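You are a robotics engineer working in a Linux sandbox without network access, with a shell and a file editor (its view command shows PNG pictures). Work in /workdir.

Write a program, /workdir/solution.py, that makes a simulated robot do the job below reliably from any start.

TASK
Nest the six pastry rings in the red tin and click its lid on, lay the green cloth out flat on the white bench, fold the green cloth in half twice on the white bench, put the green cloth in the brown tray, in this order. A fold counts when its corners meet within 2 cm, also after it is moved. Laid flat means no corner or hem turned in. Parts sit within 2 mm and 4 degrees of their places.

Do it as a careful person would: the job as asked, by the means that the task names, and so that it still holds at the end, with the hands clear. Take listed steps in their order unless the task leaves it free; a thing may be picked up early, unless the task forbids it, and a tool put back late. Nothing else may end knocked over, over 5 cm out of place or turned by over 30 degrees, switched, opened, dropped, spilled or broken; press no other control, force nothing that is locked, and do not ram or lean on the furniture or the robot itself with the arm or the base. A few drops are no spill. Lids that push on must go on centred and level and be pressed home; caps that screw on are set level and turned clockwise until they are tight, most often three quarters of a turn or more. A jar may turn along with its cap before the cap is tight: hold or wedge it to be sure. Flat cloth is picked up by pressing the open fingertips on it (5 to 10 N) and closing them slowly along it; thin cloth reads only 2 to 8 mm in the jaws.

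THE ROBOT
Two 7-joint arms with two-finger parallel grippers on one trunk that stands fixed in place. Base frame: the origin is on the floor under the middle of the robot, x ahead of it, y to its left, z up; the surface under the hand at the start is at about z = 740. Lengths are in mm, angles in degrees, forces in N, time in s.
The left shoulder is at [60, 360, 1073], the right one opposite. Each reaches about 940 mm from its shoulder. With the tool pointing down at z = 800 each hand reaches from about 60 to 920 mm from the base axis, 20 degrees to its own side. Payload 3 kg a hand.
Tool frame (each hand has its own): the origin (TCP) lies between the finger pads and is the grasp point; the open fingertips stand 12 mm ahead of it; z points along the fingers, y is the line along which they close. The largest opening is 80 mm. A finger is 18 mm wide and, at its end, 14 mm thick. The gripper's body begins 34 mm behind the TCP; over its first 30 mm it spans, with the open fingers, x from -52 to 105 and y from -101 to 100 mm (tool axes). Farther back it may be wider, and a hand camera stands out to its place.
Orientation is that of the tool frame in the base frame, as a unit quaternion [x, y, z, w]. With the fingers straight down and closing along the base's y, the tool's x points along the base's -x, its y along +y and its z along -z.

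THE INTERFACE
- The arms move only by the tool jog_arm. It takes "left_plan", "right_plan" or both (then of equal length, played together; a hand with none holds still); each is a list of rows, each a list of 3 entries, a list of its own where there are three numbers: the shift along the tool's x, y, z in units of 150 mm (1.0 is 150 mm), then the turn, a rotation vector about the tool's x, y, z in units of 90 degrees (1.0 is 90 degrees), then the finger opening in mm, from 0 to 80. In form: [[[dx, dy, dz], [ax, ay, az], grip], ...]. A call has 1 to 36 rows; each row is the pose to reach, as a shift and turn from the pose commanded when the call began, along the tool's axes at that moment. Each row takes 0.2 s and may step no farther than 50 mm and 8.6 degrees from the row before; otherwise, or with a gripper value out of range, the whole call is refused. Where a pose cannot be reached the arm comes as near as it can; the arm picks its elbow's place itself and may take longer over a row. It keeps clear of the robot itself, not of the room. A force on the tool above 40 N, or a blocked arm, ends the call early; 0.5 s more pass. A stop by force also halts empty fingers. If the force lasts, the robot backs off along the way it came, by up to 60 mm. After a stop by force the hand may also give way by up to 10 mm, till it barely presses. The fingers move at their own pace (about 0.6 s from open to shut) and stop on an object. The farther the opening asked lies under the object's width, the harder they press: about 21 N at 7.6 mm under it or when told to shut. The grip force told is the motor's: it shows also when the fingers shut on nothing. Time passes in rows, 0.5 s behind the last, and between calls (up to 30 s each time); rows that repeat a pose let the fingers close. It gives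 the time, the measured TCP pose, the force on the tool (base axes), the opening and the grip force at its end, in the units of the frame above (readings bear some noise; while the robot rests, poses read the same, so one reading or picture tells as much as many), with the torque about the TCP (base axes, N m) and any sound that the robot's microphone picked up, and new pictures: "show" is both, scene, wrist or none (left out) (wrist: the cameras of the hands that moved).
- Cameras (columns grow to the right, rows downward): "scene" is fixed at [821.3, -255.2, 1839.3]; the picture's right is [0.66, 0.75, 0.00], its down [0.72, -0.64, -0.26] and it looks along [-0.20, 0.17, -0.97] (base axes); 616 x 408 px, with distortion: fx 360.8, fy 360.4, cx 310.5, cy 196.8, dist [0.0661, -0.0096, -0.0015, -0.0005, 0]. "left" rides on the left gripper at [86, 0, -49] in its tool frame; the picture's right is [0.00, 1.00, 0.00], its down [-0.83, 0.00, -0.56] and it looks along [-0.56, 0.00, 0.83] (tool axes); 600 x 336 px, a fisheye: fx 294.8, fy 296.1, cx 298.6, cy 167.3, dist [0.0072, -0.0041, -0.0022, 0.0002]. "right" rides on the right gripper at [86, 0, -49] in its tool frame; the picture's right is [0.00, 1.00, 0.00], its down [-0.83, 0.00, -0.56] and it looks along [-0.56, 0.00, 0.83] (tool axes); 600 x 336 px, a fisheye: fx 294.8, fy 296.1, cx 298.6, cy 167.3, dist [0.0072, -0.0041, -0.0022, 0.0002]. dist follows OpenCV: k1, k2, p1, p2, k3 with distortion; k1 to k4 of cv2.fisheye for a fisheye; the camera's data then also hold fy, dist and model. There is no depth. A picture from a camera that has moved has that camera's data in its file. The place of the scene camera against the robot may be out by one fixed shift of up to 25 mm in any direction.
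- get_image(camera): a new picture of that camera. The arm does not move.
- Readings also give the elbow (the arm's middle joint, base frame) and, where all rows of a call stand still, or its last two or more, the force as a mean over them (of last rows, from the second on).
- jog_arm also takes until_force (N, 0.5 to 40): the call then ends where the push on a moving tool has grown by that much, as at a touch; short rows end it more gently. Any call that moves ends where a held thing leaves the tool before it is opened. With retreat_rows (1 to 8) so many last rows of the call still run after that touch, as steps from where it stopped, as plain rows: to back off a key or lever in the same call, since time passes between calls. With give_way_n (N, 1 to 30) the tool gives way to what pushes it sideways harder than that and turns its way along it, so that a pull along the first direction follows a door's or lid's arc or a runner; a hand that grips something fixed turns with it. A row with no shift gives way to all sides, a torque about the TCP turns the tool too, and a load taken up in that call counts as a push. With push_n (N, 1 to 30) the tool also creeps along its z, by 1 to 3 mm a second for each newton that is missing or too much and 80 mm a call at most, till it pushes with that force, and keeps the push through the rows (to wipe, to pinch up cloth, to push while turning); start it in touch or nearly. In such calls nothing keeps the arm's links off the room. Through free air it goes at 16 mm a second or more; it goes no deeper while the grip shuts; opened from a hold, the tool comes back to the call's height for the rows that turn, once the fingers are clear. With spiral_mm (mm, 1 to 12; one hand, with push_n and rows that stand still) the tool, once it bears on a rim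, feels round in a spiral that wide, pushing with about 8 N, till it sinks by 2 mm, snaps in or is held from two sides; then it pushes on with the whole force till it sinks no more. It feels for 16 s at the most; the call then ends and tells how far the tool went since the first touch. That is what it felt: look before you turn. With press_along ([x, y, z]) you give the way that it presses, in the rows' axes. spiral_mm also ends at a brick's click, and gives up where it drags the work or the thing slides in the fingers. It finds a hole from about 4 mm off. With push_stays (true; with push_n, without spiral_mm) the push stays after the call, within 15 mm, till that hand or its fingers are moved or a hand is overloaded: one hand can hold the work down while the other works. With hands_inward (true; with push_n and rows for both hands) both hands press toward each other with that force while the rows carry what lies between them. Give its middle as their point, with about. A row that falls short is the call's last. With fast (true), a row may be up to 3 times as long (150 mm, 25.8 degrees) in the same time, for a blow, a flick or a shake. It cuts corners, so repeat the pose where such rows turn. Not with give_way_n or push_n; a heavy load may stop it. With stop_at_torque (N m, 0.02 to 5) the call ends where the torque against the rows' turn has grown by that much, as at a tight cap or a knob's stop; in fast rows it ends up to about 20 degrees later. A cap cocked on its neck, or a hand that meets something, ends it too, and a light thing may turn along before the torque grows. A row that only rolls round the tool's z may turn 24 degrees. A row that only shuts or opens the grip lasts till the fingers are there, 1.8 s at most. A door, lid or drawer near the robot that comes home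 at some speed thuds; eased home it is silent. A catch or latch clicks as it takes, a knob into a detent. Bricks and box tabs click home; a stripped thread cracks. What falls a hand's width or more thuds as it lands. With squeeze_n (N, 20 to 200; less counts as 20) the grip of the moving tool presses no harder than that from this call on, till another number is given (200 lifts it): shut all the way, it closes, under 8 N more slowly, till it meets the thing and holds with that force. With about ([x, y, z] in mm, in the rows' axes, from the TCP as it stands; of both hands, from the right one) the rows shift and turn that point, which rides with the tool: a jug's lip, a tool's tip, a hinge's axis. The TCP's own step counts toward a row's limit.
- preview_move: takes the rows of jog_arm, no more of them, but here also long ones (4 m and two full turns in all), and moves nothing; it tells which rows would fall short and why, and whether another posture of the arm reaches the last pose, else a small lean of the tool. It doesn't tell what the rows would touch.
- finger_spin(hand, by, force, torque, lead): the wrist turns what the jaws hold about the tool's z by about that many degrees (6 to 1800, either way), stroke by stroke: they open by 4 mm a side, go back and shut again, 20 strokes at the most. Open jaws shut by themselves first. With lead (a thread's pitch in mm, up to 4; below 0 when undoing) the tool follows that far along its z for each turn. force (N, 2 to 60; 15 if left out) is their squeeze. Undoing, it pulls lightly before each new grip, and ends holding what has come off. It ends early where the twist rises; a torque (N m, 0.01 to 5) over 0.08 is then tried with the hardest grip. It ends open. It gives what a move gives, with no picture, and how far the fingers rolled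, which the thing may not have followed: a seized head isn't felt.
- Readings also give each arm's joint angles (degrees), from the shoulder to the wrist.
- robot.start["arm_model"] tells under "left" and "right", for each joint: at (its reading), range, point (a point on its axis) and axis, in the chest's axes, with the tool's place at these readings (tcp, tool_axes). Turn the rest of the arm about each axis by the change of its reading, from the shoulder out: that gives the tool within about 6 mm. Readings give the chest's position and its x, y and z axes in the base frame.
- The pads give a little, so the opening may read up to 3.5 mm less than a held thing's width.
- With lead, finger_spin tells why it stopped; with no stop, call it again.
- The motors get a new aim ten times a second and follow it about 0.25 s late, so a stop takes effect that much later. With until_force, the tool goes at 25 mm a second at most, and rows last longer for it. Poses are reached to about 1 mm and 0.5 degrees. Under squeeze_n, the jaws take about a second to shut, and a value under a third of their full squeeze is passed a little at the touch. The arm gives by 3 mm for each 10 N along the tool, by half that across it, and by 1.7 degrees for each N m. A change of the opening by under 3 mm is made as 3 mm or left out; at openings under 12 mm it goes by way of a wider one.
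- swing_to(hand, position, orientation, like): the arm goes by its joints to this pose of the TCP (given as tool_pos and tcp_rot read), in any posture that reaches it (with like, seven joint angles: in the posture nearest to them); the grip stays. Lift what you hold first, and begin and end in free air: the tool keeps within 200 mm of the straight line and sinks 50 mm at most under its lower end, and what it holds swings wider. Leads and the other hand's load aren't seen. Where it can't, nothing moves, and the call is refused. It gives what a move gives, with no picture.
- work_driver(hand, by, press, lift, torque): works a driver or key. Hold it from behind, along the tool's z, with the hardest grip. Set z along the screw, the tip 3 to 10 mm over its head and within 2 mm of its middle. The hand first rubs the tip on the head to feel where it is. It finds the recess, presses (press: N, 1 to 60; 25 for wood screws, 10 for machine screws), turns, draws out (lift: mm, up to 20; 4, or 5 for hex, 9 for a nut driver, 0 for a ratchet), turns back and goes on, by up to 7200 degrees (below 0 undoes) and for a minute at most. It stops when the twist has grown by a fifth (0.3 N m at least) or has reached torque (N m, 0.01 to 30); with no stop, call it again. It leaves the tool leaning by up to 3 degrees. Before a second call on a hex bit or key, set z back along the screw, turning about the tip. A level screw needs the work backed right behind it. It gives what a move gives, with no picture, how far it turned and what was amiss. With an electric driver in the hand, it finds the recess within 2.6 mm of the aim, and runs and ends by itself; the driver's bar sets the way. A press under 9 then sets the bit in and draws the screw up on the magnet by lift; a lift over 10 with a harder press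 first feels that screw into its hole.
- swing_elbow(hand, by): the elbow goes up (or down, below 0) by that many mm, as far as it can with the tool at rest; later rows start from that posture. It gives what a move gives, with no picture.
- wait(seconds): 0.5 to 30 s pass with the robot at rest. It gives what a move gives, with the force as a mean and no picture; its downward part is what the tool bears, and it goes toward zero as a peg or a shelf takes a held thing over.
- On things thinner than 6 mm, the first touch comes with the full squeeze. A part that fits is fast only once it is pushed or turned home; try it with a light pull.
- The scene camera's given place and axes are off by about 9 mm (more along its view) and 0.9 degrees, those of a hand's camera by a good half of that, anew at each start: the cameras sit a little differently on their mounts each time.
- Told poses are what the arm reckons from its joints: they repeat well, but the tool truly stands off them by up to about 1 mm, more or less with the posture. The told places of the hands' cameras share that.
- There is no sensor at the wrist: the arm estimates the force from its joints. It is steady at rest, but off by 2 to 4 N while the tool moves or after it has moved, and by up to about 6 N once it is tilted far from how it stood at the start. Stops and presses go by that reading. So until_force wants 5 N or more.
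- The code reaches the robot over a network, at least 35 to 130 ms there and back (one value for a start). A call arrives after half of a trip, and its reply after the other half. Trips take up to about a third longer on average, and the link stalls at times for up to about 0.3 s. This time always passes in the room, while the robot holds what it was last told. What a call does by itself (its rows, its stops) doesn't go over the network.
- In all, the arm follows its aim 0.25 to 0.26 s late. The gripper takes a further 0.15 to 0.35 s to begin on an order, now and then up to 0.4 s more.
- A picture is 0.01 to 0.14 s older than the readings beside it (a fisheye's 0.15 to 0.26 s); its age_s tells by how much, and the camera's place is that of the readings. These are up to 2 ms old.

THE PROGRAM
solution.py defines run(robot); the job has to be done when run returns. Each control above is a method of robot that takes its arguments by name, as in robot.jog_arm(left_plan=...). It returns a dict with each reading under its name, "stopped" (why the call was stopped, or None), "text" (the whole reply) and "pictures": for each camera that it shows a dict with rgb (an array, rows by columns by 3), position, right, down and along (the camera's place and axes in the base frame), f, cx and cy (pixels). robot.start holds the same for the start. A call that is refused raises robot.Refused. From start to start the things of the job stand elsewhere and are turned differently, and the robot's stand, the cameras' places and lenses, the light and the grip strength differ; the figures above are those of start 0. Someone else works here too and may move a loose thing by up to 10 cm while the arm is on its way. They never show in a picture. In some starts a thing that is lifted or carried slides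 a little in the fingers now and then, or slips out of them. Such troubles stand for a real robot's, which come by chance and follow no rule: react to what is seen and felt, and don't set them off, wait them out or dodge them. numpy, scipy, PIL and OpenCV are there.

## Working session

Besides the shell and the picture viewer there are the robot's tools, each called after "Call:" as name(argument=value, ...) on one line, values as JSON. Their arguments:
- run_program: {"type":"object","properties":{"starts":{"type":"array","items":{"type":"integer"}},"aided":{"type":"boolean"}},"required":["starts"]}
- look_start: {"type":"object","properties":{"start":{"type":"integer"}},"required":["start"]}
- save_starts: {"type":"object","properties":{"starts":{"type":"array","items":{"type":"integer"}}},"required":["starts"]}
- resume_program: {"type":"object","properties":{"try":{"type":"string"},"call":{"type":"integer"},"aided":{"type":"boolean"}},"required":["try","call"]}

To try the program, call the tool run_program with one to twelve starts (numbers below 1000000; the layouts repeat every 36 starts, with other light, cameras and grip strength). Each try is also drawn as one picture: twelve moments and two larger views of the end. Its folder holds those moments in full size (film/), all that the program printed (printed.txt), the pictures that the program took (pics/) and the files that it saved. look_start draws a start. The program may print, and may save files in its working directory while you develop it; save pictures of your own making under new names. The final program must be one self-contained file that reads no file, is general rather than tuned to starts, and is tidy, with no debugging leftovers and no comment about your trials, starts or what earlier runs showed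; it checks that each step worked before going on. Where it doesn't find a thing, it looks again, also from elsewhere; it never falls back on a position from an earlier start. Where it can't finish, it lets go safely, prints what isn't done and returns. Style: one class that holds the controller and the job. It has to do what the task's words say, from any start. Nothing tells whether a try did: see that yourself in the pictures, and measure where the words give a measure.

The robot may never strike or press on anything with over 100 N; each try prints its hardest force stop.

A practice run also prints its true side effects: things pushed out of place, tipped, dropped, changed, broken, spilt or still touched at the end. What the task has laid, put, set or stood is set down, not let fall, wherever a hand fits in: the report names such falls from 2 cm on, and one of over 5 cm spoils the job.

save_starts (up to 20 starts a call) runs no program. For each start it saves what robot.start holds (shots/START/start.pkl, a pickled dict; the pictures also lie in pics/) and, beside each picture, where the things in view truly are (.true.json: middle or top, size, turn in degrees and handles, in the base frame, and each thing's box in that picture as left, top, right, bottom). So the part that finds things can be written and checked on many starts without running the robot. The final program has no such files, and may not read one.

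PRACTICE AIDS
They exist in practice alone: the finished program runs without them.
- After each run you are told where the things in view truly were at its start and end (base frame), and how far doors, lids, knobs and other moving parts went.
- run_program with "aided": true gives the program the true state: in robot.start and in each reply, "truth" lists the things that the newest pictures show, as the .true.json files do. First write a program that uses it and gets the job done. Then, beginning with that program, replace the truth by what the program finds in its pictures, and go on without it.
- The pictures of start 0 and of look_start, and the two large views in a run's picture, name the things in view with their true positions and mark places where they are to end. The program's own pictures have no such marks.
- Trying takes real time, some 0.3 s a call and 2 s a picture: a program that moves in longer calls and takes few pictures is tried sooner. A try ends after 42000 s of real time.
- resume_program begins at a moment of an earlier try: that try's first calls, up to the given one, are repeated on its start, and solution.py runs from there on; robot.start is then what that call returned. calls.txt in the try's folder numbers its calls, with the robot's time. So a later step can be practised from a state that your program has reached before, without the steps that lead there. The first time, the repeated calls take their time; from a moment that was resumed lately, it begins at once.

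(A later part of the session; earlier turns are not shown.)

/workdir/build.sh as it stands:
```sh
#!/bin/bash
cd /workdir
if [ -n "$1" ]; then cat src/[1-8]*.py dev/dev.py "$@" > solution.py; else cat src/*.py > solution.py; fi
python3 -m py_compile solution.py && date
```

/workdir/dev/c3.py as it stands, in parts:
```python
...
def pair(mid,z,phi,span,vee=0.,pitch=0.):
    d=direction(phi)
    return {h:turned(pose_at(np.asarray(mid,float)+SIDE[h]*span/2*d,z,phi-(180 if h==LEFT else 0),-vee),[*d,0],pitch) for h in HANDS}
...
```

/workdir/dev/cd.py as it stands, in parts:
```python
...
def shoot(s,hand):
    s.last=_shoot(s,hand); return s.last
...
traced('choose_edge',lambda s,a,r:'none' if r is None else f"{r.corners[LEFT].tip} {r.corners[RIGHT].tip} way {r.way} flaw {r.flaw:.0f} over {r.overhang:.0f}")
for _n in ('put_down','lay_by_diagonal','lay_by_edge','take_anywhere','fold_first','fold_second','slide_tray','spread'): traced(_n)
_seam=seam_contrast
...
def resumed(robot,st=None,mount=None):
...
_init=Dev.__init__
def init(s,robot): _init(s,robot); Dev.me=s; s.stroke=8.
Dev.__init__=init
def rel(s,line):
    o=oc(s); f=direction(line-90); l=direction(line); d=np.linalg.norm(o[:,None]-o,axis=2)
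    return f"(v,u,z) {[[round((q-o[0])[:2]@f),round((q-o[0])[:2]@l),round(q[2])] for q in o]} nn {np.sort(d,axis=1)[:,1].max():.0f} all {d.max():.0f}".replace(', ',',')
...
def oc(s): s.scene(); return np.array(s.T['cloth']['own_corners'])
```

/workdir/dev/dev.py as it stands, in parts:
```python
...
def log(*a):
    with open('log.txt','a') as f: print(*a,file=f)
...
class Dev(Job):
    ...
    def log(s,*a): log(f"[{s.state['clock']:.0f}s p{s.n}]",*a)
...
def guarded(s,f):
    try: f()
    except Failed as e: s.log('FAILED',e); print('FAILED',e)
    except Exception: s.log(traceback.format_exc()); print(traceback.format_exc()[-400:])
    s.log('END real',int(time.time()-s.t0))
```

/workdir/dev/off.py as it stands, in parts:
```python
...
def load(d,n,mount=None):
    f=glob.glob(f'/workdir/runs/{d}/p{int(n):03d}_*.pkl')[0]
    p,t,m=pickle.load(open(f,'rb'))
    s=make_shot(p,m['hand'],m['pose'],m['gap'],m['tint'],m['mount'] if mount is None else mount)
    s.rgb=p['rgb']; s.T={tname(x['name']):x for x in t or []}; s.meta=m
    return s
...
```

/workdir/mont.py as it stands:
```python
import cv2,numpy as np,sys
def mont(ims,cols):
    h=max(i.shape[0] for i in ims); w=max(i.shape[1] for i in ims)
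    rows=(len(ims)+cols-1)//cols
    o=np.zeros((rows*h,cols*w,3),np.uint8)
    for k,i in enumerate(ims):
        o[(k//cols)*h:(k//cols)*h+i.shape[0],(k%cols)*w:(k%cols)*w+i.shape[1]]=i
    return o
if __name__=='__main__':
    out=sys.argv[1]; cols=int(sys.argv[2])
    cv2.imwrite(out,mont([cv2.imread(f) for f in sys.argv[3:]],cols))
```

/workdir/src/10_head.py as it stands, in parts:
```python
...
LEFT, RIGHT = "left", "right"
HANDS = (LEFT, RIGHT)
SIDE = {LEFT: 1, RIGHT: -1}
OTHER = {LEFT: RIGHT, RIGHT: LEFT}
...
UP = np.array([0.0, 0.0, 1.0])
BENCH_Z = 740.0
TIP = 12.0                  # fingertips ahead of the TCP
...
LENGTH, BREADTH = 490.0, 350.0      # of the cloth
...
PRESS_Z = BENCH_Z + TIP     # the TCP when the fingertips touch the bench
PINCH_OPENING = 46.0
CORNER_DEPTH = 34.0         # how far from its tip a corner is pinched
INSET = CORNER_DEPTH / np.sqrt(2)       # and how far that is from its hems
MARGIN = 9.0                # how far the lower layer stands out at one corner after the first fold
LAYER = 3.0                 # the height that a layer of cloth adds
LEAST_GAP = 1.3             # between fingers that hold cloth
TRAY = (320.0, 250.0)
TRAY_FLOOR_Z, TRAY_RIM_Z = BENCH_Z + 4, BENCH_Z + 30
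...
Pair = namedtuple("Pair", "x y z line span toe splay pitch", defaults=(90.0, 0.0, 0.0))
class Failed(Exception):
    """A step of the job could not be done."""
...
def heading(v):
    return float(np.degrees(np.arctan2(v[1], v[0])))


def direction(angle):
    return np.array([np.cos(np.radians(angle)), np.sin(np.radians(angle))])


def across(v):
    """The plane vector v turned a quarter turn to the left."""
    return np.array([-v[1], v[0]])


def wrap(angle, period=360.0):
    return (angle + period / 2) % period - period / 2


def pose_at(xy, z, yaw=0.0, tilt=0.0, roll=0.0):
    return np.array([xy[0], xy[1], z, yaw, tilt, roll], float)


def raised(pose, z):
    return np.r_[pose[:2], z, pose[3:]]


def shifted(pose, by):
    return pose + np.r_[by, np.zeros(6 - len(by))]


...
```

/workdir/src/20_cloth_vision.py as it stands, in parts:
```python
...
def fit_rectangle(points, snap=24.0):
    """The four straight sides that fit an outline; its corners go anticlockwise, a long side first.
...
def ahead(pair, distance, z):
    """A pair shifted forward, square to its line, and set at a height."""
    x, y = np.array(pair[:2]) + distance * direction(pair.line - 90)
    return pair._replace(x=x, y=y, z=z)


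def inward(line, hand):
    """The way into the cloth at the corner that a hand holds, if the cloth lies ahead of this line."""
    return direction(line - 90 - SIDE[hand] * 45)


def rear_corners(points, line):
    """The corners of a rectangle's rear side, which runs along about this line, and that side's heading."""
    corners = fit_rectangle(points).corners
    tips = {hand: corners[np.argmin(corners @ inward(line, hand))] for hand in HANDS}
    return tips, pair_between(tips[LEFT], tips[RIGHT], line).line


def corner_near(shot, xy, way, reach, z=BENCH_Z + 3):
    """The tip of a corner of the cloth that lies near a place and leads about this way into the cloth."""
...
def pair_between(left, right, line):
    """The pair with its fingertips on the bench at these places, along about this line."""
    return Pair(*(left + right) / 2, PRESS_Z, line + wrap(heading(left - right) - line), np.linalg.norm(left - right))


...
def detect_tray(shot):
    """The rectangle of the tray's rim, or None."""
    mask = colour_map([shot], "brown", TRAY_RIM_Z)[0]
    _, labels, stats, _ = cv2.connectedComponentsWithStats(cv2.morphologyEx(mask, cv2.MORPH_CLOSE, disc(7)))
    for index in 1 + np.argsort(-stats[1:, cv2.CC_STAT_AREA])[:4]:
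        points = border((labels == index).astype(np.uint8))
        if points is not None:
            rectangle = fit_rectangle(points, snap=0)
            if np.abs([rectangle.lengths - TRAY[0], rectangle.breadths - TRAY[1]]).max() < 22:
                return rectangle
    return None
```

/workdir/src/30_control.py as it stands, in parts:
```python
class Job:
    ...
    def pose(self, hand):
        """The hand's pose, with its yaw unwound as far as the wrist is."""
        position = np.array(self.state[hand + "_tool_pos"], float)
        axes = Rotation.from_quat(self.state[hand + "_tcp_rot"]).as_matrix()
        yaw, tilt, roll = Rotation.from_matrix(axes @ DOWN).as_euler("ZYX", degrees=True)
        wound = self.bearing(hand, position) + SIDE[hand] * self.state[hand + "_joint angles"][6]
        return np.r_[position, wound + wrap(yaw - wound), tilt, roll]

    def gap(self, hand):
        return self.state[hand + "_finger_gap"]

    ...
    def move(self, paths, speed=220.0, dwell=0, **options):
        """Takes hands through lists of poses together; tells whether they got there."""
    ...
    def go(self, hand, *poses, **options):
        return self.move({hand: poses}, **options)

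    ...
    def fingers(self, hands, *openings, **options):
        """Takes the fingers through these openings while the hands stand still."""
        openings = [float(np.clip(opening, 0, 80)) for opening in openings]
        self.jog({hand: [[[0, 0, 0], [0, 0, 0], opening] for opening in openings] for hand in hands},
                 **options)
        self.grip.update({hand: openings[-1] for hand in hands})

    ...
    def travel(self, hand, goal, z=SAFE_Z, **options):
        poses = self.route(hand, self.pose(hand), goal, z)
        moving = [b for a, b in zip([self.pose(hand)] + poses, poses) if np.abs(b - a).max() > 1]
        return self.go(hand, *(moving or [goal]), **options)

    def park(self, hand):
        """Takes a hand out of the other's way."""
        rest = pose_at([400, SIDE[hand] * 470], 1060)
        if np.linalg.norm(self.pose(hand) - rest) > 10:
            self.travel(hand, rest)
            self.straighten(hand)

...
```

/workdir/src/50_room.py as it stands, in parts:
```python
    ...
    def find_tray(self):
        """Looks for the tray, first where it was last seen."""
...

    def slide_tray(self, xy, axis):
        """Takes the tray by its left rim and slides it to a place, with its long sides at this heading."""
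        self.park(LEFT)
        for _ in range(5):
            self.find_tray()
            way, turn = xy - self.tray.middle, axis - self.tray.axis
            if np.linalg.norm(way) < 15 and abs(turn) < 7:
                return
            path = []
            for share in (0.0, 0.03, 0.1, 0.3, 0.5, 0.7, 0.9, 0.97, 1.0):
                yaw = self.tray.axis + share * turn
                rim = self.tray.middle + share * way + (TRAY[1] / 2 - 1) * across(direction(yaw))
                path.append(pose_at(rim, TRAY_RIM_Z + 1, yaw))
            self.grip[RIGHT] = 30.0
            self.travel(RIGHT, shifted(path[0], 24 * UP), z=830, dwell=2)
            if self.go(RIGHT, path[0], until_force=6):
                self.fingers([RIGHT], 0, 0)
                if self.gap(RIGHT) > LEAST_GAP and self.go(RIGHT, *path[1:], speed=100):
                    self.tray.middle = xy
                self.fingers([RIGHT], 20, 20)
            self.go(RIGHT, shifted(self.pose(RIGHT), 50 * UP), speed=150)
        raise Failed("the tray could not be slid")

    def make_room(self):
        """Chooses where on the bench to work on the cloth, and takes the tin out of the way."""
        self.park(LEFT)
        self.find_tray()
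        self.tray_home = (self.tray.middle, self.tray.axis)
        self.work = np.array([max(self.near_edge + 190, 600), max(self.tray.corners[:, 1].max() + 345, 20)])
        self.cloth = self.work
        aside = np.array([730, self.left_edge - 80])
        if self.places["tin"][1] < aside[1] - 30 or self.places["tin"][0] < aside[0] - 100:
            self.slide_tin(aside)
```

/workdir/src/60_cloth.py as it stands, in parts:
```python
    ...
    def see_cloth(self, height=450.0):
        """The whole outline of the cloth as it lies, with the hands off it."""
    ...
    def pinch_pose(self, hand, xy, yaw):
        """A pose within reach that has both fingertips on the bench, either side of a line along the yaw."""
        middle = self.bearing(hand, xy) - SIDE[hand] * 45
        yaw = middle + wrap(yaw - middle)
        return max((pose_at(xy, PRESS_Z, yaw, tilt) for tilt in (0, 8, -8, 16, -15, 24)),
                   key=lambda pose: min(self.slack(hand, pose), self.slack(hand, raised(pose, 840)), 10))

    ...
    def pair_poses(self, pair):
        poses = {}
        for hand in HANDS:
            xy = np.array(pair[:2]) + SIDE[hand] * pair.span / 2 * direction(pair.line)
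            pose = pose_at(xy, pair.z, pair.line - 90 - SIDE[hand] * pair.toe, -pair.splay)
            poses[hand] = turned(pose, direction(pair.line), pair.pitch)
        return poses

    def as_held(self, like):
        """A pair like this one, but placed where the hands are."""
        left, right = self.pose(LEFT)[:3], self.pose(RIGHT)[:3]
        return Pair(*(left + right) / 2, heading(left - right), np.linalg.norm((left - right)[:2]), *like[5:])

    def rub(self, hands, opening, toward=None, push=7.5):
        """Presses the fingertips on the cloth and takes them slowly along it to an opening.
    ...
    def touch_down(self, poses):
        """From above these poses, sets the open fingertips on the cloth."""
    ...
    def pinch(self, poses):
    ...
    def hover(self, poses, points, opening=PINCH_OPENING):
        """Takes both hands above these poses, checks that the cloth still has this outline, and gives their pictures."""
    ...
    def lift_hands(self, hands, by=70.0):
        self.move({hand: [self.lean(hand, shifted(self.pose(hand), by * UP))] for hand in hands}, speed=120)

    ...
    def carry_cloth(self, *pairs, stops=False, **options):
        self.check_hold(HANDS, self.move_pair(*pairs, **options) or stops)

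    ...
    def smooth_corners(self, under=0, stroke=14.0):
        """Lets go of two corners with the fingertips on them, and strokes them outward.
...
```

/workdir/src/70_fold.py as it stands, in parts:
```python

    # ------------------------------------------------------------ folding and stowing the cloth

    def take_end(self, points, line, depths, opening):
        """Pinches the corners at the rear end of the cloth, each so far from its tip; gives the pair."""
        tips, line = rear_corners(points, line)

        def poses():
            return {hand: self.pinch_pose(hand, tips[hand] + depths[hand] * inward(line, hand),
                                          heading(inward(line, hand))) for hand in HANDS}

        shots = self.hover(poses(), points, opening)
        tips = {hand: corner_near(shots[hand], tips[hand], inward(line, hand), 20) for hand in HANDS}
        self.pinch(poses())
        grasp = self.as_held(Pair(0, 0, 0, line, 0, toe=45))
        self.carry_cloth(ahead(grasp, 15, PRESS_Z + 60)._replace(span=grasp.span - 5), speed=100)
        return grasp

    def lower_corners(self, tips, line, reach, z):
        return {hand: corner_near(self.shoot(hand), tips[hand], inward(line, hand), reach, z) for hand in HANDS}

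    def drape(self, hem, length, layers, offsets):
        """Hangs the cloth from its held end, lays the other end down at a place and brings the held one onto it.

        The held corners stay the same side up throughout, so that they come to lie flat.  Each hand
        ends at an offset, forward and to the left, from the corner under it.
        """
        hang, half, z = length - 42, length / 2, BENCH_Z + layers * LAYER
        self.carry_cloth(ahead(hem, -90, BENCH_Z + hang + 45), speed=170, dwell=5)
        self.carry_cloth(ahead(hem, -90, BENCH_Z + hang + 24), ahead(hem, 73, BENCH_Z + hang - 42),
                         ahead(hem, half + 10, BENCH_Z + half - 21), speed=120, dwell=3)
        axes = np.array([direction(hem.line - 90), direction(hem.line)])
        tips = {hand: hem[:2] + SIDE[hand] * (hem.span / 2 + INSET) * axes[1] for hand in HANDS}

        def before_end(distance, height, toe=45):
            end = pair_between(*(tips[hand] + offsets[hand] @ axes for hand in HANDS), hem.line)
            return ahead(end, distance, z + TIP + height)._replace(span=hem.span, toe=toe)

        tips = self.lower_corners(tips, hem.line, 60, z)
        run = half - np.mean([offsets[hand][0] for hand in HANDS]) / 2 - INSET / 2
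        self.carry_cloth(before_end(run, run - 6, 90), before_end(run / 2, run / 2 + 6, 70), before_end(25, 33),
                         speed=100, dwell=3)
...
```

View /workdir/view/a.png

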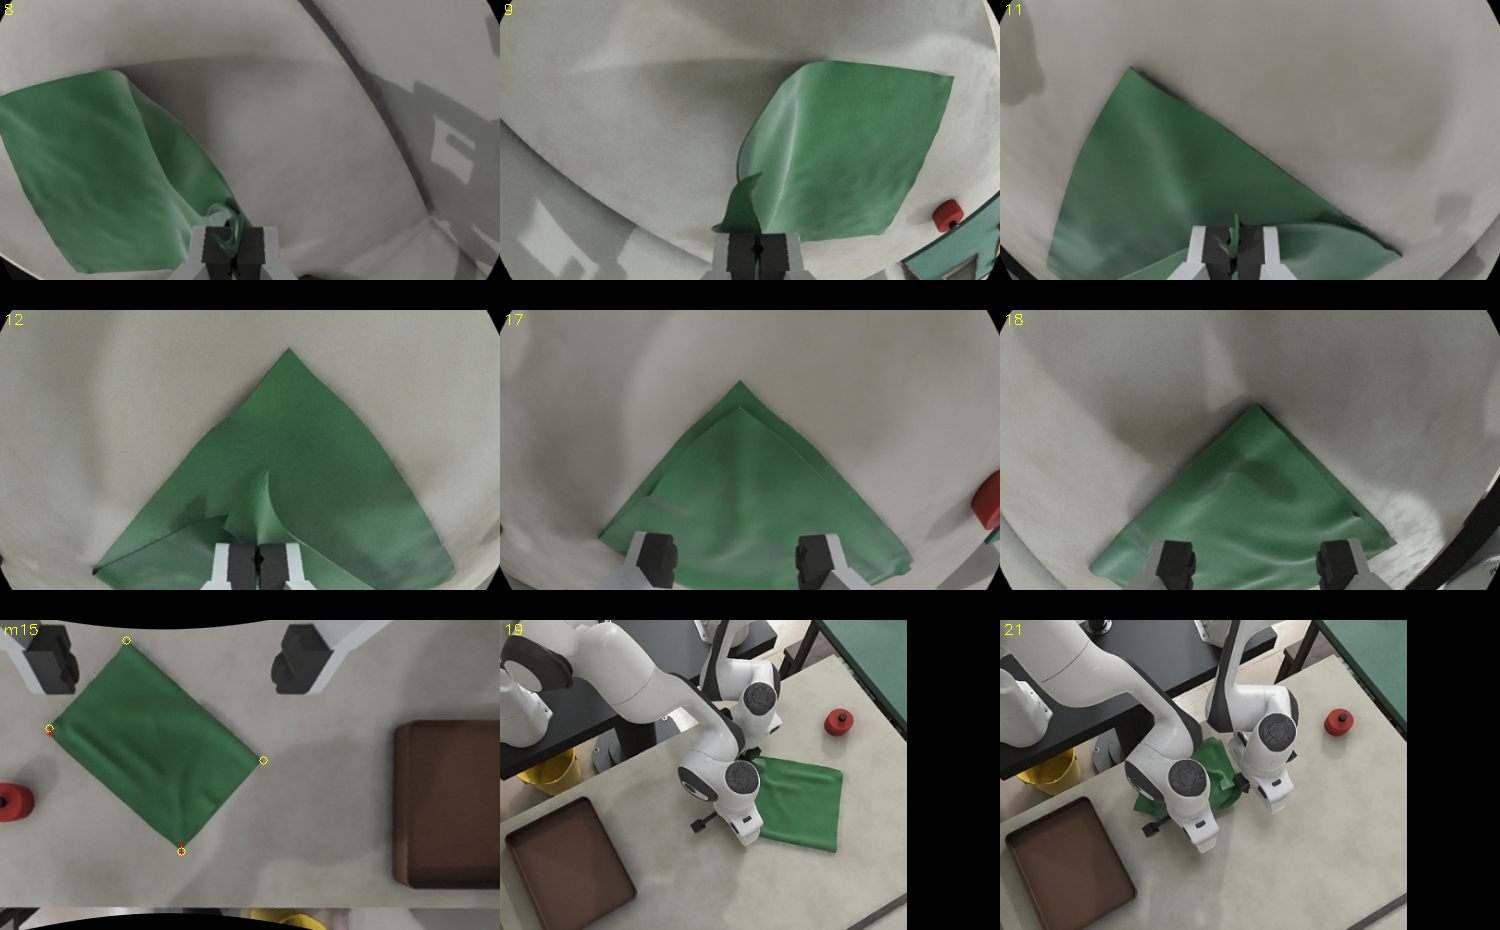

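```bash
cd /workdir
python3 - <<'E'
p='/workdir/src/70_fold.py'
s='''
    # ------------------------------------------------------------ folding and stowing the cloth

    def take_end(self, points, line, depths, opening, turns):
        """Pinches the corners at the rear end of the cloth, each so far from its tip; gives the pair."""
        tips, line = rear_corners(points, line)

        def poses(hands):
            return {hand: self.pinch_pose(hand, tips[hand] + depths[hand] * inward(line, hand),
                                          heading(inward(line, hand))) for hand in hands}

        shots = self.hover(poses(HANDS), points, opening)
        for hands in turns:
            tips.update({hand: corner_near(self.shoot(hand), tips[hand], inward(line, hand), 25) for hand in hands})
            self.pinch(poses(hands))
        grasp = self.as_held(Pair(0, 0, 0, line, 0, toe=45))
        self.carry_cloth(ahead(grasp, 15, PRESS_Z + 60)._replace(span=grasp.span - 5), speed=100)
        return grasp

    def drape(self, hem, length, layers, offsets, guide):
        """Hangs the cloth from its held end, lays the other end down at a place and brings the held one onto it.

        The held corners stay the same side up throughout, so that they come to lie flat.  Each hand
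        ends at an offset, forward and to the left, from the corner under it.
        """
        hang, half, z = length - 42, length / 2, BENCH_Z + layers * LAYER
        self.carry_cloth(ahead(hem, -60, BENCH_Z + hang + 45), speed=170, dwell=5)
        self.carry_cloth(ahead(hem, -60, BENCH_Z + hang + 24), ahead(hem, 105, BENCH_Z + hang - 42),
                         ahead(hem, half + 25, BENCH_Z + half - 4), speed=120, dwell=3)
        axes = np.array([direction(hem.line - 90), direction(hem.line)])
        tips = {hand: hem[:2] + SIDE[hand] * (hem.span / 2 + INSET) * axes[1] for hand in HANDS}

        def seen(hand, reach):
            return corner_near(self.shoot(hand), tips[hand], inward(hem.line, hand), reach, z)

        def before_end(distance, height, toe=45):
            end = pair_between(*(tips[hand] + offsets[hand] @ axes for hand in HANDS), hem.line)
            return ahead(end, distance, z + TIP + height)._replace(span=hem.span, toe=toe)

        shift = seen(guide, 60) - tips[guide]
        tips = {hand: tips[hand] + shift for hand in HANDS}
        run = half - np.mean([offsets[hand][0] for hand in HANDS]) / 2 - INSET / 2
        self.carry_cloth(before_end(run, run + self.peel, 90), before_end(run / 2, run / 2 + self.peel + 8, 70),
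                         before_end(25, 33), speed=100, dwell=3)
        tips = {hand: seen(hand, 30) for hand in HANDS}
        self.carry_cloth(before_end(0, 10), speed=50, dwell=1)
        self.cloth = np.array(ahead(hem, half / 2, 0)[:2])
        self.smooth_corners(2 * layers - 1, self.stroke)

    def fold_first(self, points):
        """Folds the flat cloth by its left end, and lays it aslant so that both hands can take it again.

        At the corner that is taken next, the lower layer is left a margin to be pinched by.
        """
        grasp = self.take_end(points, 0.0, {LEFT: CORNER_DEPTH, RIGHT: CORNER_DEPTH}, PINCH_OPENING, [HANDS])
        hem = Pair(max(self.near_edge + 142, 560), min(self.left_edge - 330, 230), 0.0, 45.0, grasp.span - 5)
        self.drape(hem, LENGTH, 1, {LEFT: np.array([INSET - 4, MARGIN - INSET]),
                                    RIGHT: np.array([INSET + MARGIN, MARGIN + INSET - 3])}, RIGHT)

    def fold_second(self, points):
        """Folds the halved cloth by its nearer end, and lays it with its crease away from the robot."""
        grasp = self.take_end(points, 135.0, {LEFT: self.k1[0], RIGHT: 27.0}, self.k1[1], [[LEFT], [RIGHT]])
        hem = Pair(max(self.near_edge + 18, 400), 0.0, 0.0, 90.0, grasp.span - 5)
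        self.drape(hem, BREADTH, 2, {LEFT: np.array([INSET - 6, 6 - INSET]), RIGHT: np.array([INSET - 6, INSET])}, LEFT)

    def stow(self, points):
        """Takes the folded cloth by its far crease and draws it over the rim into the tray, which stands beyond."""
        tips, line = rear_corners(points, 270.0)
        tips, line = {hand: tips[OTHER[hand]] for hand in HANDS}, line - 180
        opening, inside = 36.0, 25.0

        def at_crease():
            crease = pair_between(tips[LEFT], tips[RIGHT], line)
            return crease._replace(span=crease.span - 70, pitch=self.scoop_pitch)

        shots = self.hover(self.pair_poses(ahead(at_crease(), opening / 2 - inside, 0)._replace(pitch=0)), points, opening)
        tips = {hand: corner_near(shots[hand], tips[hand], inward(line + 180, OTHER[hand]), 25, BENCH_Z + 8)
                for hand in HANDS}
        self.touch_down(self.pair_poses(ahead(at_crease(), opening / 2 - inside - 2, 0)))
        self.rub(HANDS, 0.0, toward=-direction(line - 90))
        grasp = ahead(at_crease(), -inside, 0)._replace(pitch=0)
        self.carry_cloth(ahead(grasp, 8, TRAY_RIM_Z + 35), speed=60)
        end = ahead(Pair(*self.tray.middle, 0.0, self.tray.axis, grasp.span), BREADTH / 4 - inside + 4, 0)
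        self.carry_cloth(ahead(end, -120, TRAY_RIM_Z + 35), ahead(end, -50, TRAY_RIM_Z + 20),
                         ahead(end, 0, TRAY_RIM_Z + 8), speed=70, dwell=2)
        self.fingers(HANDS, 14, 26, 26)
        self.move({hand: [shifted(self.pose(hand), np.r_[12 * direction(end.line - 90), 8])] for hand in HANDS}, speed=40)
        self.lift_hands(HANDS)
        self.cloth = self.tray.middle
'''
open(p,'w').write(s)
p='/workdir/src/50_room.py'; s=open(p).read()
a=s.index('    def slide_tray'); b=s.index('    def make_room')
s=s[:a]+'''    def slide_tray(self, xy, axis):
        """Takes the tray by a long rim and slides it to a place, with its long sides at this heading.

        It turns at the right end of the bench and goes to and from the middle on the far side.
        """
        self.park(LEFT)
        for _ in range(5):
            self.find_tray()
            start, goal = np.r_[self.tray.middle, self.tray.axis], np.r_[xy, axis]
            if np.linalg.norm(goal[:2] - start[:2]) < 10 and abs(goal[2] - start[2]) < 4:
                return
            right, left = sorted((start, goal), key=lambda place: place[1])
            bend = np.r_[left[0], right[1], left[2]] if left[1] - right[1] > 100 else (start + goal) / 2
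            places = [start + share * (bend - start) for share in (0, 0.04, 0.15, 0.36, 0.57, 0.78, 0.95)]
            places += [bend + share * (goal - bend) for share in (0.05, 0.22, 0.43, 0.64, 0.85, 0.96, 1)]
            path = [pose_at(place[:2] + (TRAY[1] / 2 - 1) * across(direction(place[2])), TRAY_RIM_Z + 2, place[2])
                    for place in places]
            self.grip[RIGHT] = 24.0
            self.travel(RIGHT, shifted(path[0], 24 * UP), z=830, dwell=2)
            if self.go(RIGHT, path[0], until_force=6):
                self.fingers([RIGHT], 0, 0)
                if self.gap(RIGHT) > LEAST_GAP and self.go(RIGHT, *path[1:], speed=100):
                    self.tray.middle = xy
                self.fingers([RIGHT], 16, 16)
            self.go(RIGHT, shifted(self.pose(RIGHT), 50 * UP), speed=150)
        raise Failed("the tray could not be slid")

'''+s[b:]
open(p,'w').write(s)
p='/workdir/src/20_cloth_vision.py'; s=open(p).read()
s=s.replace('''TRAY[1]]).max() < 22:
                return rectangle''','''TRAY[1]]).max() < 22:
                rectangle.axis = 45 + wrap(rectangle.axis - 45, 180)
                return rectangle''')
open(p,'w').write(s)
p='/workdir/dev/cd.py'; s=open(p).read()
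s=s.replace("s.stroke=8.","s.stroke=8.; s.peel=-6.; s.k1=(29.,54.); s.scoop_pitch=11.").replace("'fold_second',","'fold_second','stow',")
open(p,'w').write(s)
E
cat > dev/c4.py <<'E'
def exp(s):
    pts=s.see_cloth(); s.verbose=1
    s.fold_second(pts)
    pts=s.see_cloth(); s.log('MARK fold2',rel(s,90))
    r=fit_rectangle(pts); far=np.sort(pts[:,0])[-40:].mean()
    s.slide_tray(np.array([far+155,r.middle[1]]),90.)
    pts=s.see_cloth(); s.log('MARK tray',rel(s,90))
    s.stow(pts); s.log('MARK stowed',rel(s,90))
    s.see_cloth(); s.slide_tray(*s.tray_home); s.log('MARK home',rel(s,0)); s.see_cloth()
def run(robot):
    s=resumed(robot,27); guarded(s,lambda:exp(s))
E
./build.sh dev/cd.py dev/c4.py
```

```text
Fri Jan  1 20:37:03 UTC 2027
```

Call:
resume_program(try="059_start27", call=421, aided=true)

```text
start 27: the program ran to its end; ended at 938 s after 89 calls; force stops 0; side effects: none; picture: runs/060_start27/film.png
truly, at the start (base frame, mm): red tin middle [520.0, 266.0, 750.0], turned -20.0 degrees; purple pastry ring middle [623.0, 287.0, 755.0], turned 5.0 degrees; green pastry ring middle [376.0, 263.0, 755.0], turned -68.0 degrees; yellow pastry ring middle [446.0, 399.0, 755.0], turned -130.0 degrees; orange pastry ring middle [666.0, 416.0, 755.0], turned 42.0 degrees; pink pastry ring middle [537.0, 479.0, 755.0], turned 57.0 degrees; teal pastry ring middle [602.0, 146.0, 755.0], turned 48.0 degrees; red tin lid middle [747.0, 204.0, 764.0], turned -171.0 degrees; green cloth middle [585.0, -75.0, 760.0], its own corners [[497.0, 20.0, 741.0], [618.0, -23.0, 741.0], [642.0, -65.0, 760.0], [501.0, -171.0, 742.0]], 22% lying open; white bench top [660.0, -10.0, 740.0], turned -90.0 degrees; shift tray top [520.0, -410.0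, 744.0], turned -90.0 degrees; brown tray middle [520.0, -410.0, 755.0], turned -90.0 degrees
truly, at the end (base frame, mm): red tin middle [523.0, 465.0, 750.0], turned -26.0 degrees; red tin lid middle [523.0, 465.0, 774.0], turned -176.0 degrees; green cloth middle [489.0, -392.0, 752.0], its own corners [[548.0, -266.0, 793.0], [406.0, -408.0, 755.0], [631.0, -333.0, 757.0], [632.0, -315.0, 745.0]], 27% lying open; white bench top [660.0, -10.0, 740.0], turned -90.0 degrees; shift tray top [520.0, -408.0, 744.0], turned -90.0 degrees; brown tray middle [520.0, -408.0, 755.0], turned -90.0 degrees
```

```bash
cd /workdir && cat runs/060_start27/log.txt | cut -c1-220
```

```text
[779s p2] cloth_outline area 89 (606,-25 a92 b4) (848,246 a87 b4) (663,399 a97 b7) (428,137 a94 b2)
      mid [636.4 189.4] ax 48 L [363.  351.9] B [240.7 241.2] rough 8 blunt 4
      own [[660,401,742],[424,137,741],[440,137,747],[668,397,752]] nn 17 all 357 open 0.51 top 756
   corner p5 left [426.  137.5] moved [-2. -0.] true-seen [-2.  -0.5] z741
[797s p5] pinch left [455.7 137.9 755.1   2.8  -0.2  -0.2] Fz 8 gap 2.4
   corner p6 right [592.7 -18.3] moved [-13.6   6.6] true-seen [-152.7  156.3] z759
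[808s p6] pinch right [590.4  11.2 754.8  93.2  -0.3   0.2] Fz 6 gap 3.3
[809s p7]   carry [533.7  85.  812.  136.8 178.7] gaps 2.4 3.3 own [[664,391,742],[425,130,741],[453,147,815],[673,388,750]] nn 81 all 358 open 0.46 top 822
[815s p8]   carry [ 340.     0.  1093.    90.   178.7] gaps 2.4 3.3 own [[286,-5,712],[326,-109,879],[340,103,1098],[352,107,782]] nn 305 all 404 open 0.09 top 1107
[819s p9]   carry [600.    0.  911.   90.  178.7] gaps 2.4 3.3 own [[307,11,743],[496,-107,756],[600,103,915],[403,118,741]] nn 263 all 352 open 0.32 top 925
   corner p10 left [409.1 116.3] moved [9.1 2.9] true-seen [-6.1  1.7] z741
[823s p11]   carry [452.1   5.9 791.   90.  178.7] gaps 2.4 3.1 own [[309,12,744],[500,-107,754],[442,106,796],[403,118,741]] nn 225 all 245 open 0.28 top 805
   corner p12 left [405.4 119. ] moved [-3.7  2.7] true-seen [-2.4 -1. ] z741
   corner p13 right [ 405.1 -128.2] moved [ -4.  -17.6] true-seen [94.9 21.2] z754
[825s p14]   carry [423.3  -1.6 768.   89.9 178.7] gaps 2.4 3.1 own [[308,14,743],[497,-109,754],[413,98,773],[403,118,741]] nn 224 all 246 open 0.26 top 785
[831s p14] fold_second 
[838s p15] cloth_outline area 47 (400,-128 a114 b3) (565,-119 a88 b3) (568,114 a96 b2) (403,117 a91 b3) (308,19 a51 b17)
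      mid [447.8  -2.7] ax -0 L [177.5 297.4] B [233.3 259.8] rough 78 blunt 97
      own [[308,14,743],[497,-108,753],[420,110,752],[403,118,741]] nn 225 all 245 open 0.27 top 783
[838s p16] MARK fold2 (v,u,z) [[0,0,743],[189,-122,753],[112,96,752],[95,104,741]] nn 225 all 245
[841s p17] find_tray mid [ 518.6 -412.3] ax -0 L [319.9 316.3] B [248.  247.7] rough 5 blunt 9 true [520.0, -410.0, 755.0]
[863s p18] find_tray mid [725.3  -2.6] ax 90 L [315.5 317.3] B [246.9 248.6] rough 6 blunt 11 true [728.0, -1.0, 755.0]
[863s p18] slide_tray 
[865s p19] cloth_outline area 47 (402,-129 a113 b2) (567,-119 a88 b3) (570,116 a92 b3) (403,117 a90 b3) (308,17 a57 b15)
      mid [449.4  -2.6] ax 0 L [175.3 301.5] B [234.6 262. ] rough 79 blunt 97
      own [[308,14,743],[497,-108,753],[420,110,752],[403,118,741]] nn 225 all 245 open 0.27 top 783
[865s p20] MARK tray (v,u,z) [[0,0,743],[189,-122,753],[112,96,752],[95,104,741]] nn 225 all 245
   corner p21 left [567.9 117.8] moved [-1.9  2.1] true-seen [-147.9   -7.8] z752
   corner p22 right [ 565.9 -115.9] moved [-1.6  3. ] true-seen [-68.9   7.9] z753
[884s p22] pinch left [542.5  82.2 755.9 -90.3   0.1 -10.6] Fz 8 gap 3.5 right [542.2 -79.4 761.1  89.5  -0.4  11. ] Fz 8 gap 8.8
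[885s p23]   carry [549.9   1.1 805.   89.5 163.8] gaps 2.6 7.0 own [[318,13,743],[502,-110,757],[424,103,757],[407,113,741]] nn 222 all 243 open 0.24 top 806
[890s p24]   carry [791.8  -3.  778.   89.7 163.8] gaps 2.9 7.3 own [[560,14,769],[742,-116,754],[661,106,756],[643,109,745]] nn 224 all 246 open 0.25 top 782
[899s p24] stow 
[899s p25] MARK stowed (v,u,z) [[0,0,769],[181,-129,754],[100,93,756],[82,95,745]] nn 223 all 245
[907s p26] cloth_outline area 50 (650,-141 a112 b2) (824,-124 a85 b4) (821,113 a96 b4) (643,109 a93 b3) (565,18 a67 b12)
      mid [706.2 -11.7] ax 3 L [178.5 286.7] B [237.4 260.2] rough 70 blunt 81
      own [[560,14,769],[741,-115,754],[660,107,756],[642,109,745]] nn 223 all 245 open 0.28 top 778
[909s p27] find_tray mid [726.6  -2.9] ax 90 L [316.1 315.8] B [248.1 245.6] rough 44 blunt 10 true [729.0, -1.0, 755.0]
[931s p28] find_tray mid [ 520.  -411.7] ax -0 L [318.3 317.1] B [245.8 246.1] rough 52 blunt 9 true [520.0, -408.0, 755.0]
[931s p28] slide_tray 
[931s p29] MARK home (v,u,z) [[0,0,793],[142,-142,755],[67,83,757],[49,84,745]] nn 204 all 245
[935s p30] cloth_outline area 40 (397,-500 a82 b3) (629,-502 a90 b4) (630,-321 a91 b3) (541,-300 a137 b8) (447,-307 a106 b2)
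      mid [ 525.6 -407.4] ax -2 L [232.  183.9] B [181.8 199. ] rough 14 blunt 4
      own [[548,-266,793],[406,-408,755],[631,-333,757],[632,-315,745]] nn 204 all 245 open 0.27 top 800
[938s p31] cloth_outline area 44 (403,-488 a97 b3) (629,-497 a90 b4) (631,-318 a88 b3) (534,-299 a146 b17) (442,-294 a150 b11) (379,-314 a102 b2)
      mid [ 510.5 -404.3] ax -2 L [225.8 251.7] B [178.6 175.8] rough 22 blunt 4
      own [[548,-266,793],[406,-408,755],[631,-333,757],[632,-315,745]] nn 204 all 245 open 0.27 top 800
[938s p31] END real 623
```

```bash
cd /workdir
cat > dev/c5.py <<'E'
def trial(s,ids,inw,depth,op,h=LEFT,force=7.5,lat=0.,steps=(40,28,16,0)):
    o=oc(s)[ids,:2]; tip=o[0]; l=across(inw)
    def rep(tag,pic=False):
        o=oc(s)[ids]; p=s.pose(h)
        log(f'  {tag} gap {s.gap(h)} z {p[2]:.1f}',f'p{s.shoot(h).n}' if pic else '','low/top (in,lat,z)',[[round((q[:2]-tip)@inw),round((q[:2]-tip)@l),round(q[2])] for q in o])
    log('TRIAL',ids,'depth',depth,'op',op); rep('before')
    a=s.pinch_pose(h,tip+depth*inw+lat*l,heading(inw)); s.grip[h]=op
    s.travel(h,raised(a,790),z=800,dwell=1); s.touch_down({h:a}); rep('touch',1)
    for g in steps: s.rub([h],float(g),push=force); rep(f'to {g}',1)
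    p=s.pose(h); s.go(h,shifted(p,np.r_[10*inw,50]),speed=100,dwell=3); rep('lifted',1)
def exp(s):
    s.park(RIGHT)
    trial(s,[1,2],direction(3),32,54.)
def run(robot):
    s=resumed(robot,27); guarded(s,lambda:exp(s))
E
./build.sh dev/cd.py dev/c5.py
```

```text
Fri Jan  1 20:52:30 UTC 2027
```

Call:
resume_program(try="059_start27", call=421, aided=true)

```text
start 27: the program ran to its end; ended at 800 s after 24 calls; force stops 0; side effects: dough cloth is still touched; picture: runs/061_start27/film.png
truly, at the start (base frame, mm): red tin middle [520.0, 266.0, 750.0], turned -20.0 degrees; purple pastry ring middle [623.0, 287.0, 755.0], turned 5.0 degrees; green pastry ring middle [376.0, 263.0, 755.0], turned -68.0 degrees; yellow pastry ring middle [446.0, 399.0, 755.0], turned -130.0 degrees; orange pastry ring middle [666.0, 416.0, 755.0], turned 42.0 degrees; pink pastry ring middle [537.0, 479.0, 755.0], turned 57.0 degrees; teal pastry ring middle [602.0, 146.0, 755.0], turned 48.0 degrees; red tin lid middle [747.0, 204.0, 764.0], turned -171.0 degrees; green cloth middle [585.0, -75.0, 760.0], its own corners [[497.0, 20.0, 741.0], [618.0, -23.0, 741.0], [642.0, -65.0, 760.0], [501.0, -171.0, 742.0]], 22% lying open; white bench top [660.0, -10.0, 740.0], turned -90.0 degrees; shift tray top [520.0, -410.0, 744.0], turned -90.0 degrees; brown tray middle [520.0, -410.0, 755.0], turned -90.0 degrees
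truly, at the end (base frame, mm): red tin middle [523.0, 465.0, 750.0], turned -26.0 degrees; red tin lid middle [523.0, 465.0, 774.0], turned -176.0 degrees; green cloth middle [627.0, 186.0, 749.0], its own corners [[636.0, 390.0, 742.0], [444.0, 138.0, 765.0], [447.0, 139.0, 810.0], [646.0, 390.0, 749.0]], 46% lying open; white bench top [660.0, -10.0, 740.0], turned -90.0 degrees; shift tray top [520.0, -410.0, 744.0], turned -90.0 degrees; brown tray middle [520.0, -410.0, 755.0], turned -90.0 degrees
```

```bash
cd /workdir && grep -v '^\[' runs/061_start27/log.txt | cut -c1-220; cat > mz2.py <<'E'
import sys,glob,cv2,pickle,numpy as np
from mont import mont
ims=[]
for n in sys.argv[3:]:
    r,k=n.split(':') if ':' in n else (sys.argv[1],n)
    d=sorted(glob.glob(f'runs/{r}*'))[-1] if '_' not in r else sorted(glob.glob(f'runs/*{r}'))[-1]
    f=glob.glob(f'{d}/p{int(k):03d}_*.pkl')[0]; im=np.ascontiguousarray(pickle.load(open(f,'rb'))[0]['rgb'][...,::-1])
    im=im[176:336,170:450].astype(float); g=im[...,1][im[...,1]>im[...,2]*1.25]
    im=np.clip(im*(170/np.percentile(g if len(g)>50 else im,95)),0,255).astype(np.uint8)
    im=cv2.resize(im,None,fx=1.7,fy=1.7,interpolation=cv2.INTER_CUBIC); cv2.putText(im,n,(3,14),0,.5,(0,255,255),1); ims.append(im)
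cv2.imwrite('view/a.png',mont(ims,int(sys.argv[2])))
E
python3 mz2.py 061 3 $(grep -o ' p[0-9]* low' runs/061_start27/log.txt | tr -dc '0-9\n')
```

```text
TRIAL [1, 2] depth 32 op 54.0
  before gap 80.1 z 1104.8  low/top (in,lat,z) [[0, 0, 741], [16, -1, 747]]
  touch gap 53.9 z 756.0 p5 low/top (in,lat,z) [[0, 0, 741], [16, -1, 747]]
  to 40 gap 39.4 z 755.6 p7 low/top (in,lat,z) [[1, -1, 741], [17, -2, 753]]
  to 28 gap 27.7 z 755.4 p9 low/top (in,lat,z) [[0, -1, 741], [16, -1, 762]]
  to 16 gap 15.2 z 755.4 p11 low/top (in,lat,z) [[-1, -1, 741], [16, 4, 763]]
  to 0 gap 2.6 z 755.4 p13 low/top (in,lat,z) [[1, 8, 741], [13, -1, 763]]
  lifted gap 2.6 z 802.6 p15 low/top (in,lat,z) [[20, 0, 765], [23, 1, 810]]
```

View /workdir/view/a.png

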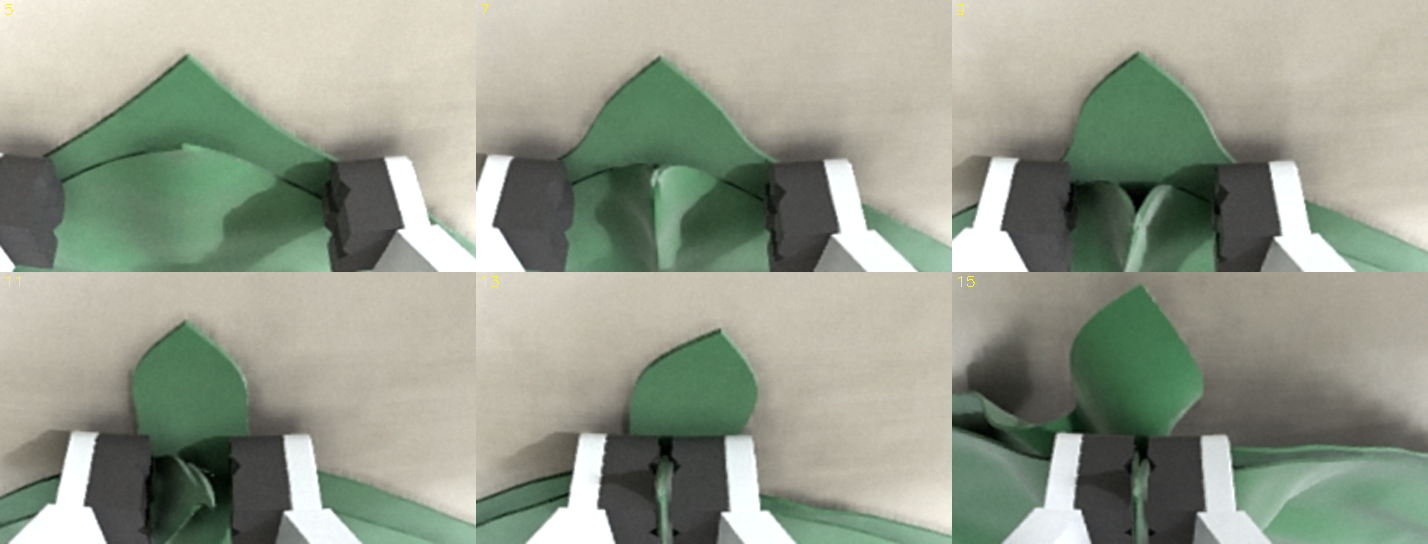

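```bash
cd /workdir
cat > dev/c5.py <<'E'
def trial(s,ids,inw,depth,op,h=LEFT,force=7.5,lat=0.,steps=(0,),wide=48,tilt=0):
    o=oc(s)[ids,:2]; tip=o[0]; l=across(inw)
    def rep(tag,pic=False):
        o=oc(s)[ids]; p=s.pose(h)
        log(f'  {tag} gap {s.gap(h)} z {p[2]:.1f}',f'p{s.shoot(h).n}' if pic else '','low/top (in,lat,z)',[[round((q[:2]-tip)@inw),round((q[:2]-tip)@l),round(q[2])] for q in o])
    log('TRIAL',ids,'depth',depth,'op',op); rep('before')
    a=s.pinch_pose(h,tip+depth*inw+lat*l,heading(inw)); s.grip[h]=op; a[4]=tilt
    s.travel(h,raised(a,790),z=800,dwell=1); s.touch_down({h:a})
    for g in steps: s.rub([h],float(g),push=force); rep(f'to {g}',1)
    p=s.pose(h); s.go(h,shifted(p,np.r_[10*inw,50]),shifted(p,np.r_[50*inw,120]),speed=100,dwell=3); rep('lifted',1)
    s.go(h,shifted(p,np.r_[10*inw,50]),shifted(p,np.r_[0,0,6]),speed=100); s.go(h,shifted(p,np.r_[0,0,-1.5]),speed=20,dwell=1); rep('down')
    s.fingers([h],16,32,wide,wide)
    s.go(h,shifted(s.pose(h),45*UP),dwell=1); rep('free',1)
def exp(s):
    s.park(RIGHT)
    trial(s,[1,2],direction(3),25,38.,steps=(20,0),wide=42)
    trial(s,[0,3],direction(-87),27,48.,steps=(20,0))
def run(robot):
    s=resumed(robot,27); guarded(s,lambda:exp(s))
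E
./build.sh dev/cd.py dev/c5.py
```

```text
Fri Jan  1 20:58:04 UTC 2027
```

Call:
resume_program(try="059_start27", call=421, aided=true)

```text
start 27: the program ran to its end; ended at 827 s after 45 calls; force stops 0; side effects: none; picture: runs/062_start27/film.png
truly, at the start (base frame, mm): red tin middle [520.0, 266.0, 750.0], turned -20.0 degrees; purple pastry ring middle [623.0, 287.0, 755.0], turned 5.0 degrees; green pastry ring middle [376.0, 263.0, 755.0], turned -68.0 degrees; yellow pastry ring middle [446.0, 399.0, 755.0], turned -130.0 degrees; orange pastry ring middle [666.0, 416.0, 755.0], turned 42.0 degrees; pink pastry ring middle [537.0, 479.0, 755.0], turned 57.0 degrees; teal pastry ring middle [602.0, 146.0, 755.0], turned 48.0 degrees; red tin lid middle [747.0, 204.0, 764.0], turned -171.0 degrees; green cloth middle [585.0, -75.0, 760.0], its own corners [[497.0, 20.0, 741.0], [618.0, -23.0, 741.0], [642.0, -65.0, 760.0], [501.0, -171.0, 742.0]], 22% lying open; white bench top [660.0, -10.0, 740.0], turned -90.0 degrees; shift tray top [520.0, -410.0, 744.0], turned -90.0 degrees; brown tray middle [520.0, -410.0, 755.0], turned -90.0 degrees
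truly, at the end (base frame, mm): red tin middle [523.0, 465.0, 750.0], turned -26.0 degrees; red tin lid middle [523.0, 465.0, 774.0], turned -176.0 degrees; green cloth middle [634.0, 193.0, 743.0], its own corners [[657.0, 402.0, 748.0], [422.0, 136.0, 741.0], [433.0, 151.0, 749.0], [651.0, 390.0, 750.0]], 51% lying open; white bench top [660.0, -10.0, 740.0], turned -90.0 degrees; shift tray top [520.0, -410.0, 744.0], turned -90.0 degrees; brown tray middle [520.0, -410.0, 755.0], turned -90.0 degrees
```

```bash
cd /workdir; grep -v '^\[' runs/062_start27/log.txt | cut -c1-220; python3 mz2.py 062 4 $(grep -o ' p[0-9]* low' runs/062_start27/log.txt | tr -dc '0-9\n')
```

```text
TRIAL [1, 2] depth 25 op 38.0
  before gap 80.1 z 1104.8  low/top (in,lat,z) [[0, 0, 741], [16, -1, 747]]
  to 20 gap 18.5 z 755.4 p5 low/top (in,lat,z) [[2, -1, 741], [17, -6, 752]]
  to 0 gap 2.2 z 755.4 p7 low/top (in,lat,z) [[1, 2, 741], [15, -1, 752]]
  lifted gap 2.2 z 872.1 p9 low/top (in,lat,z) [[-2, 3, 741], [64, 0, 869]]
  down gap 2.2 z 755.4  low/top (in,lat,z) [[-3, 2, 741], [15, 0, 752]]
  free gap 42.2 z 799.3 p12 low/top (in,lat,z) [[-4, -14, 741], [9, -16, 753]]
TRIAL [0, 3] depth 27 op 48.0
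  before gap 42.2 z 799.3  low/top (in,lat,z) [[0, 0, 742], [2, 7, 751]]
  to 20 gap 18.9 z 755.5 p16 low/top (in,lat,z) [[4, -6, 753], [3, -2, 750]]
  to 0 gap 2.0 z 755.6 p18 low/top (in,lat,z) [[-4, -11, 744], [8, 1, 757]]
  lifted gap 2.0 z 871.0 p20 low/top (in,lat,z) [[-5, -13, 748], [58, 1, 872]]
  down gap 2.0 z 755.7  low/top (in,lat,z) [[-6, -8, 746], [9, 1, 757]]
  free gap 47.7 z 799.0 p23 low/top (in,lat,z) [[-6, 11, 748], [5, 5, 750]]
```

View /workdir/view/a.png

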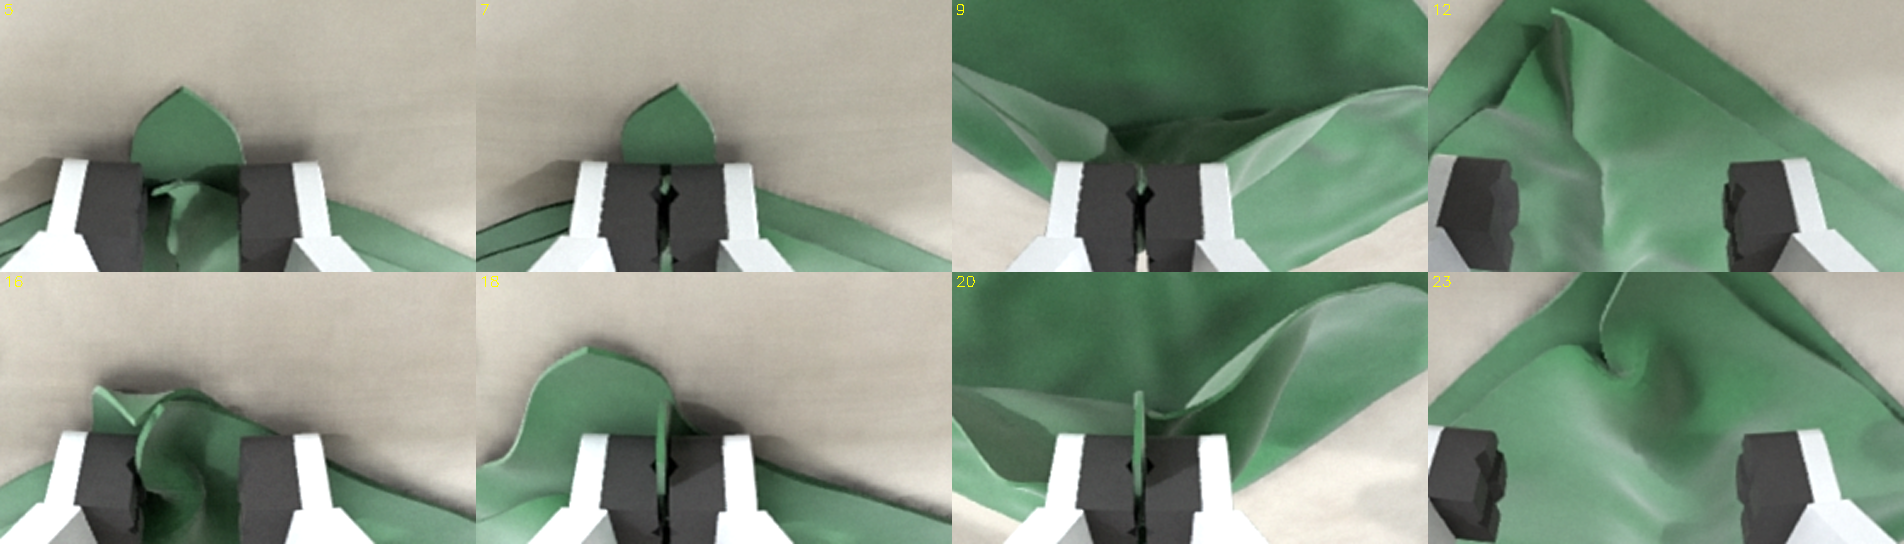

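```bash
cd /workdir
python3 - <<'E'
p='/workdir/dev/c5.py'; s=open(p).read()
s=s[:s.index('def exp')]+'''def exp(s):
    s.park(RIGHT)
    trial(s,[1,2],direction(3),46,80.,steps=(40,0),wide=80)
    trial(s,[0,3],direction(-87),44,80.,steps=(40,0),wide=80)
def run(robot):
    s=resumed(robot,27); guarded(s,lambda:exp(s))
'''
s=s.replace("s.fingers([h],16,32,wide,wide)","s.fingers([h],*np.linspace(16,wide,5),wide)")
open(p,'w').write(s)
E
./build.sh dev/cd.py dev/c5.py
```

```text
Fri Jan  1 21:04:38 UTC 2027
```

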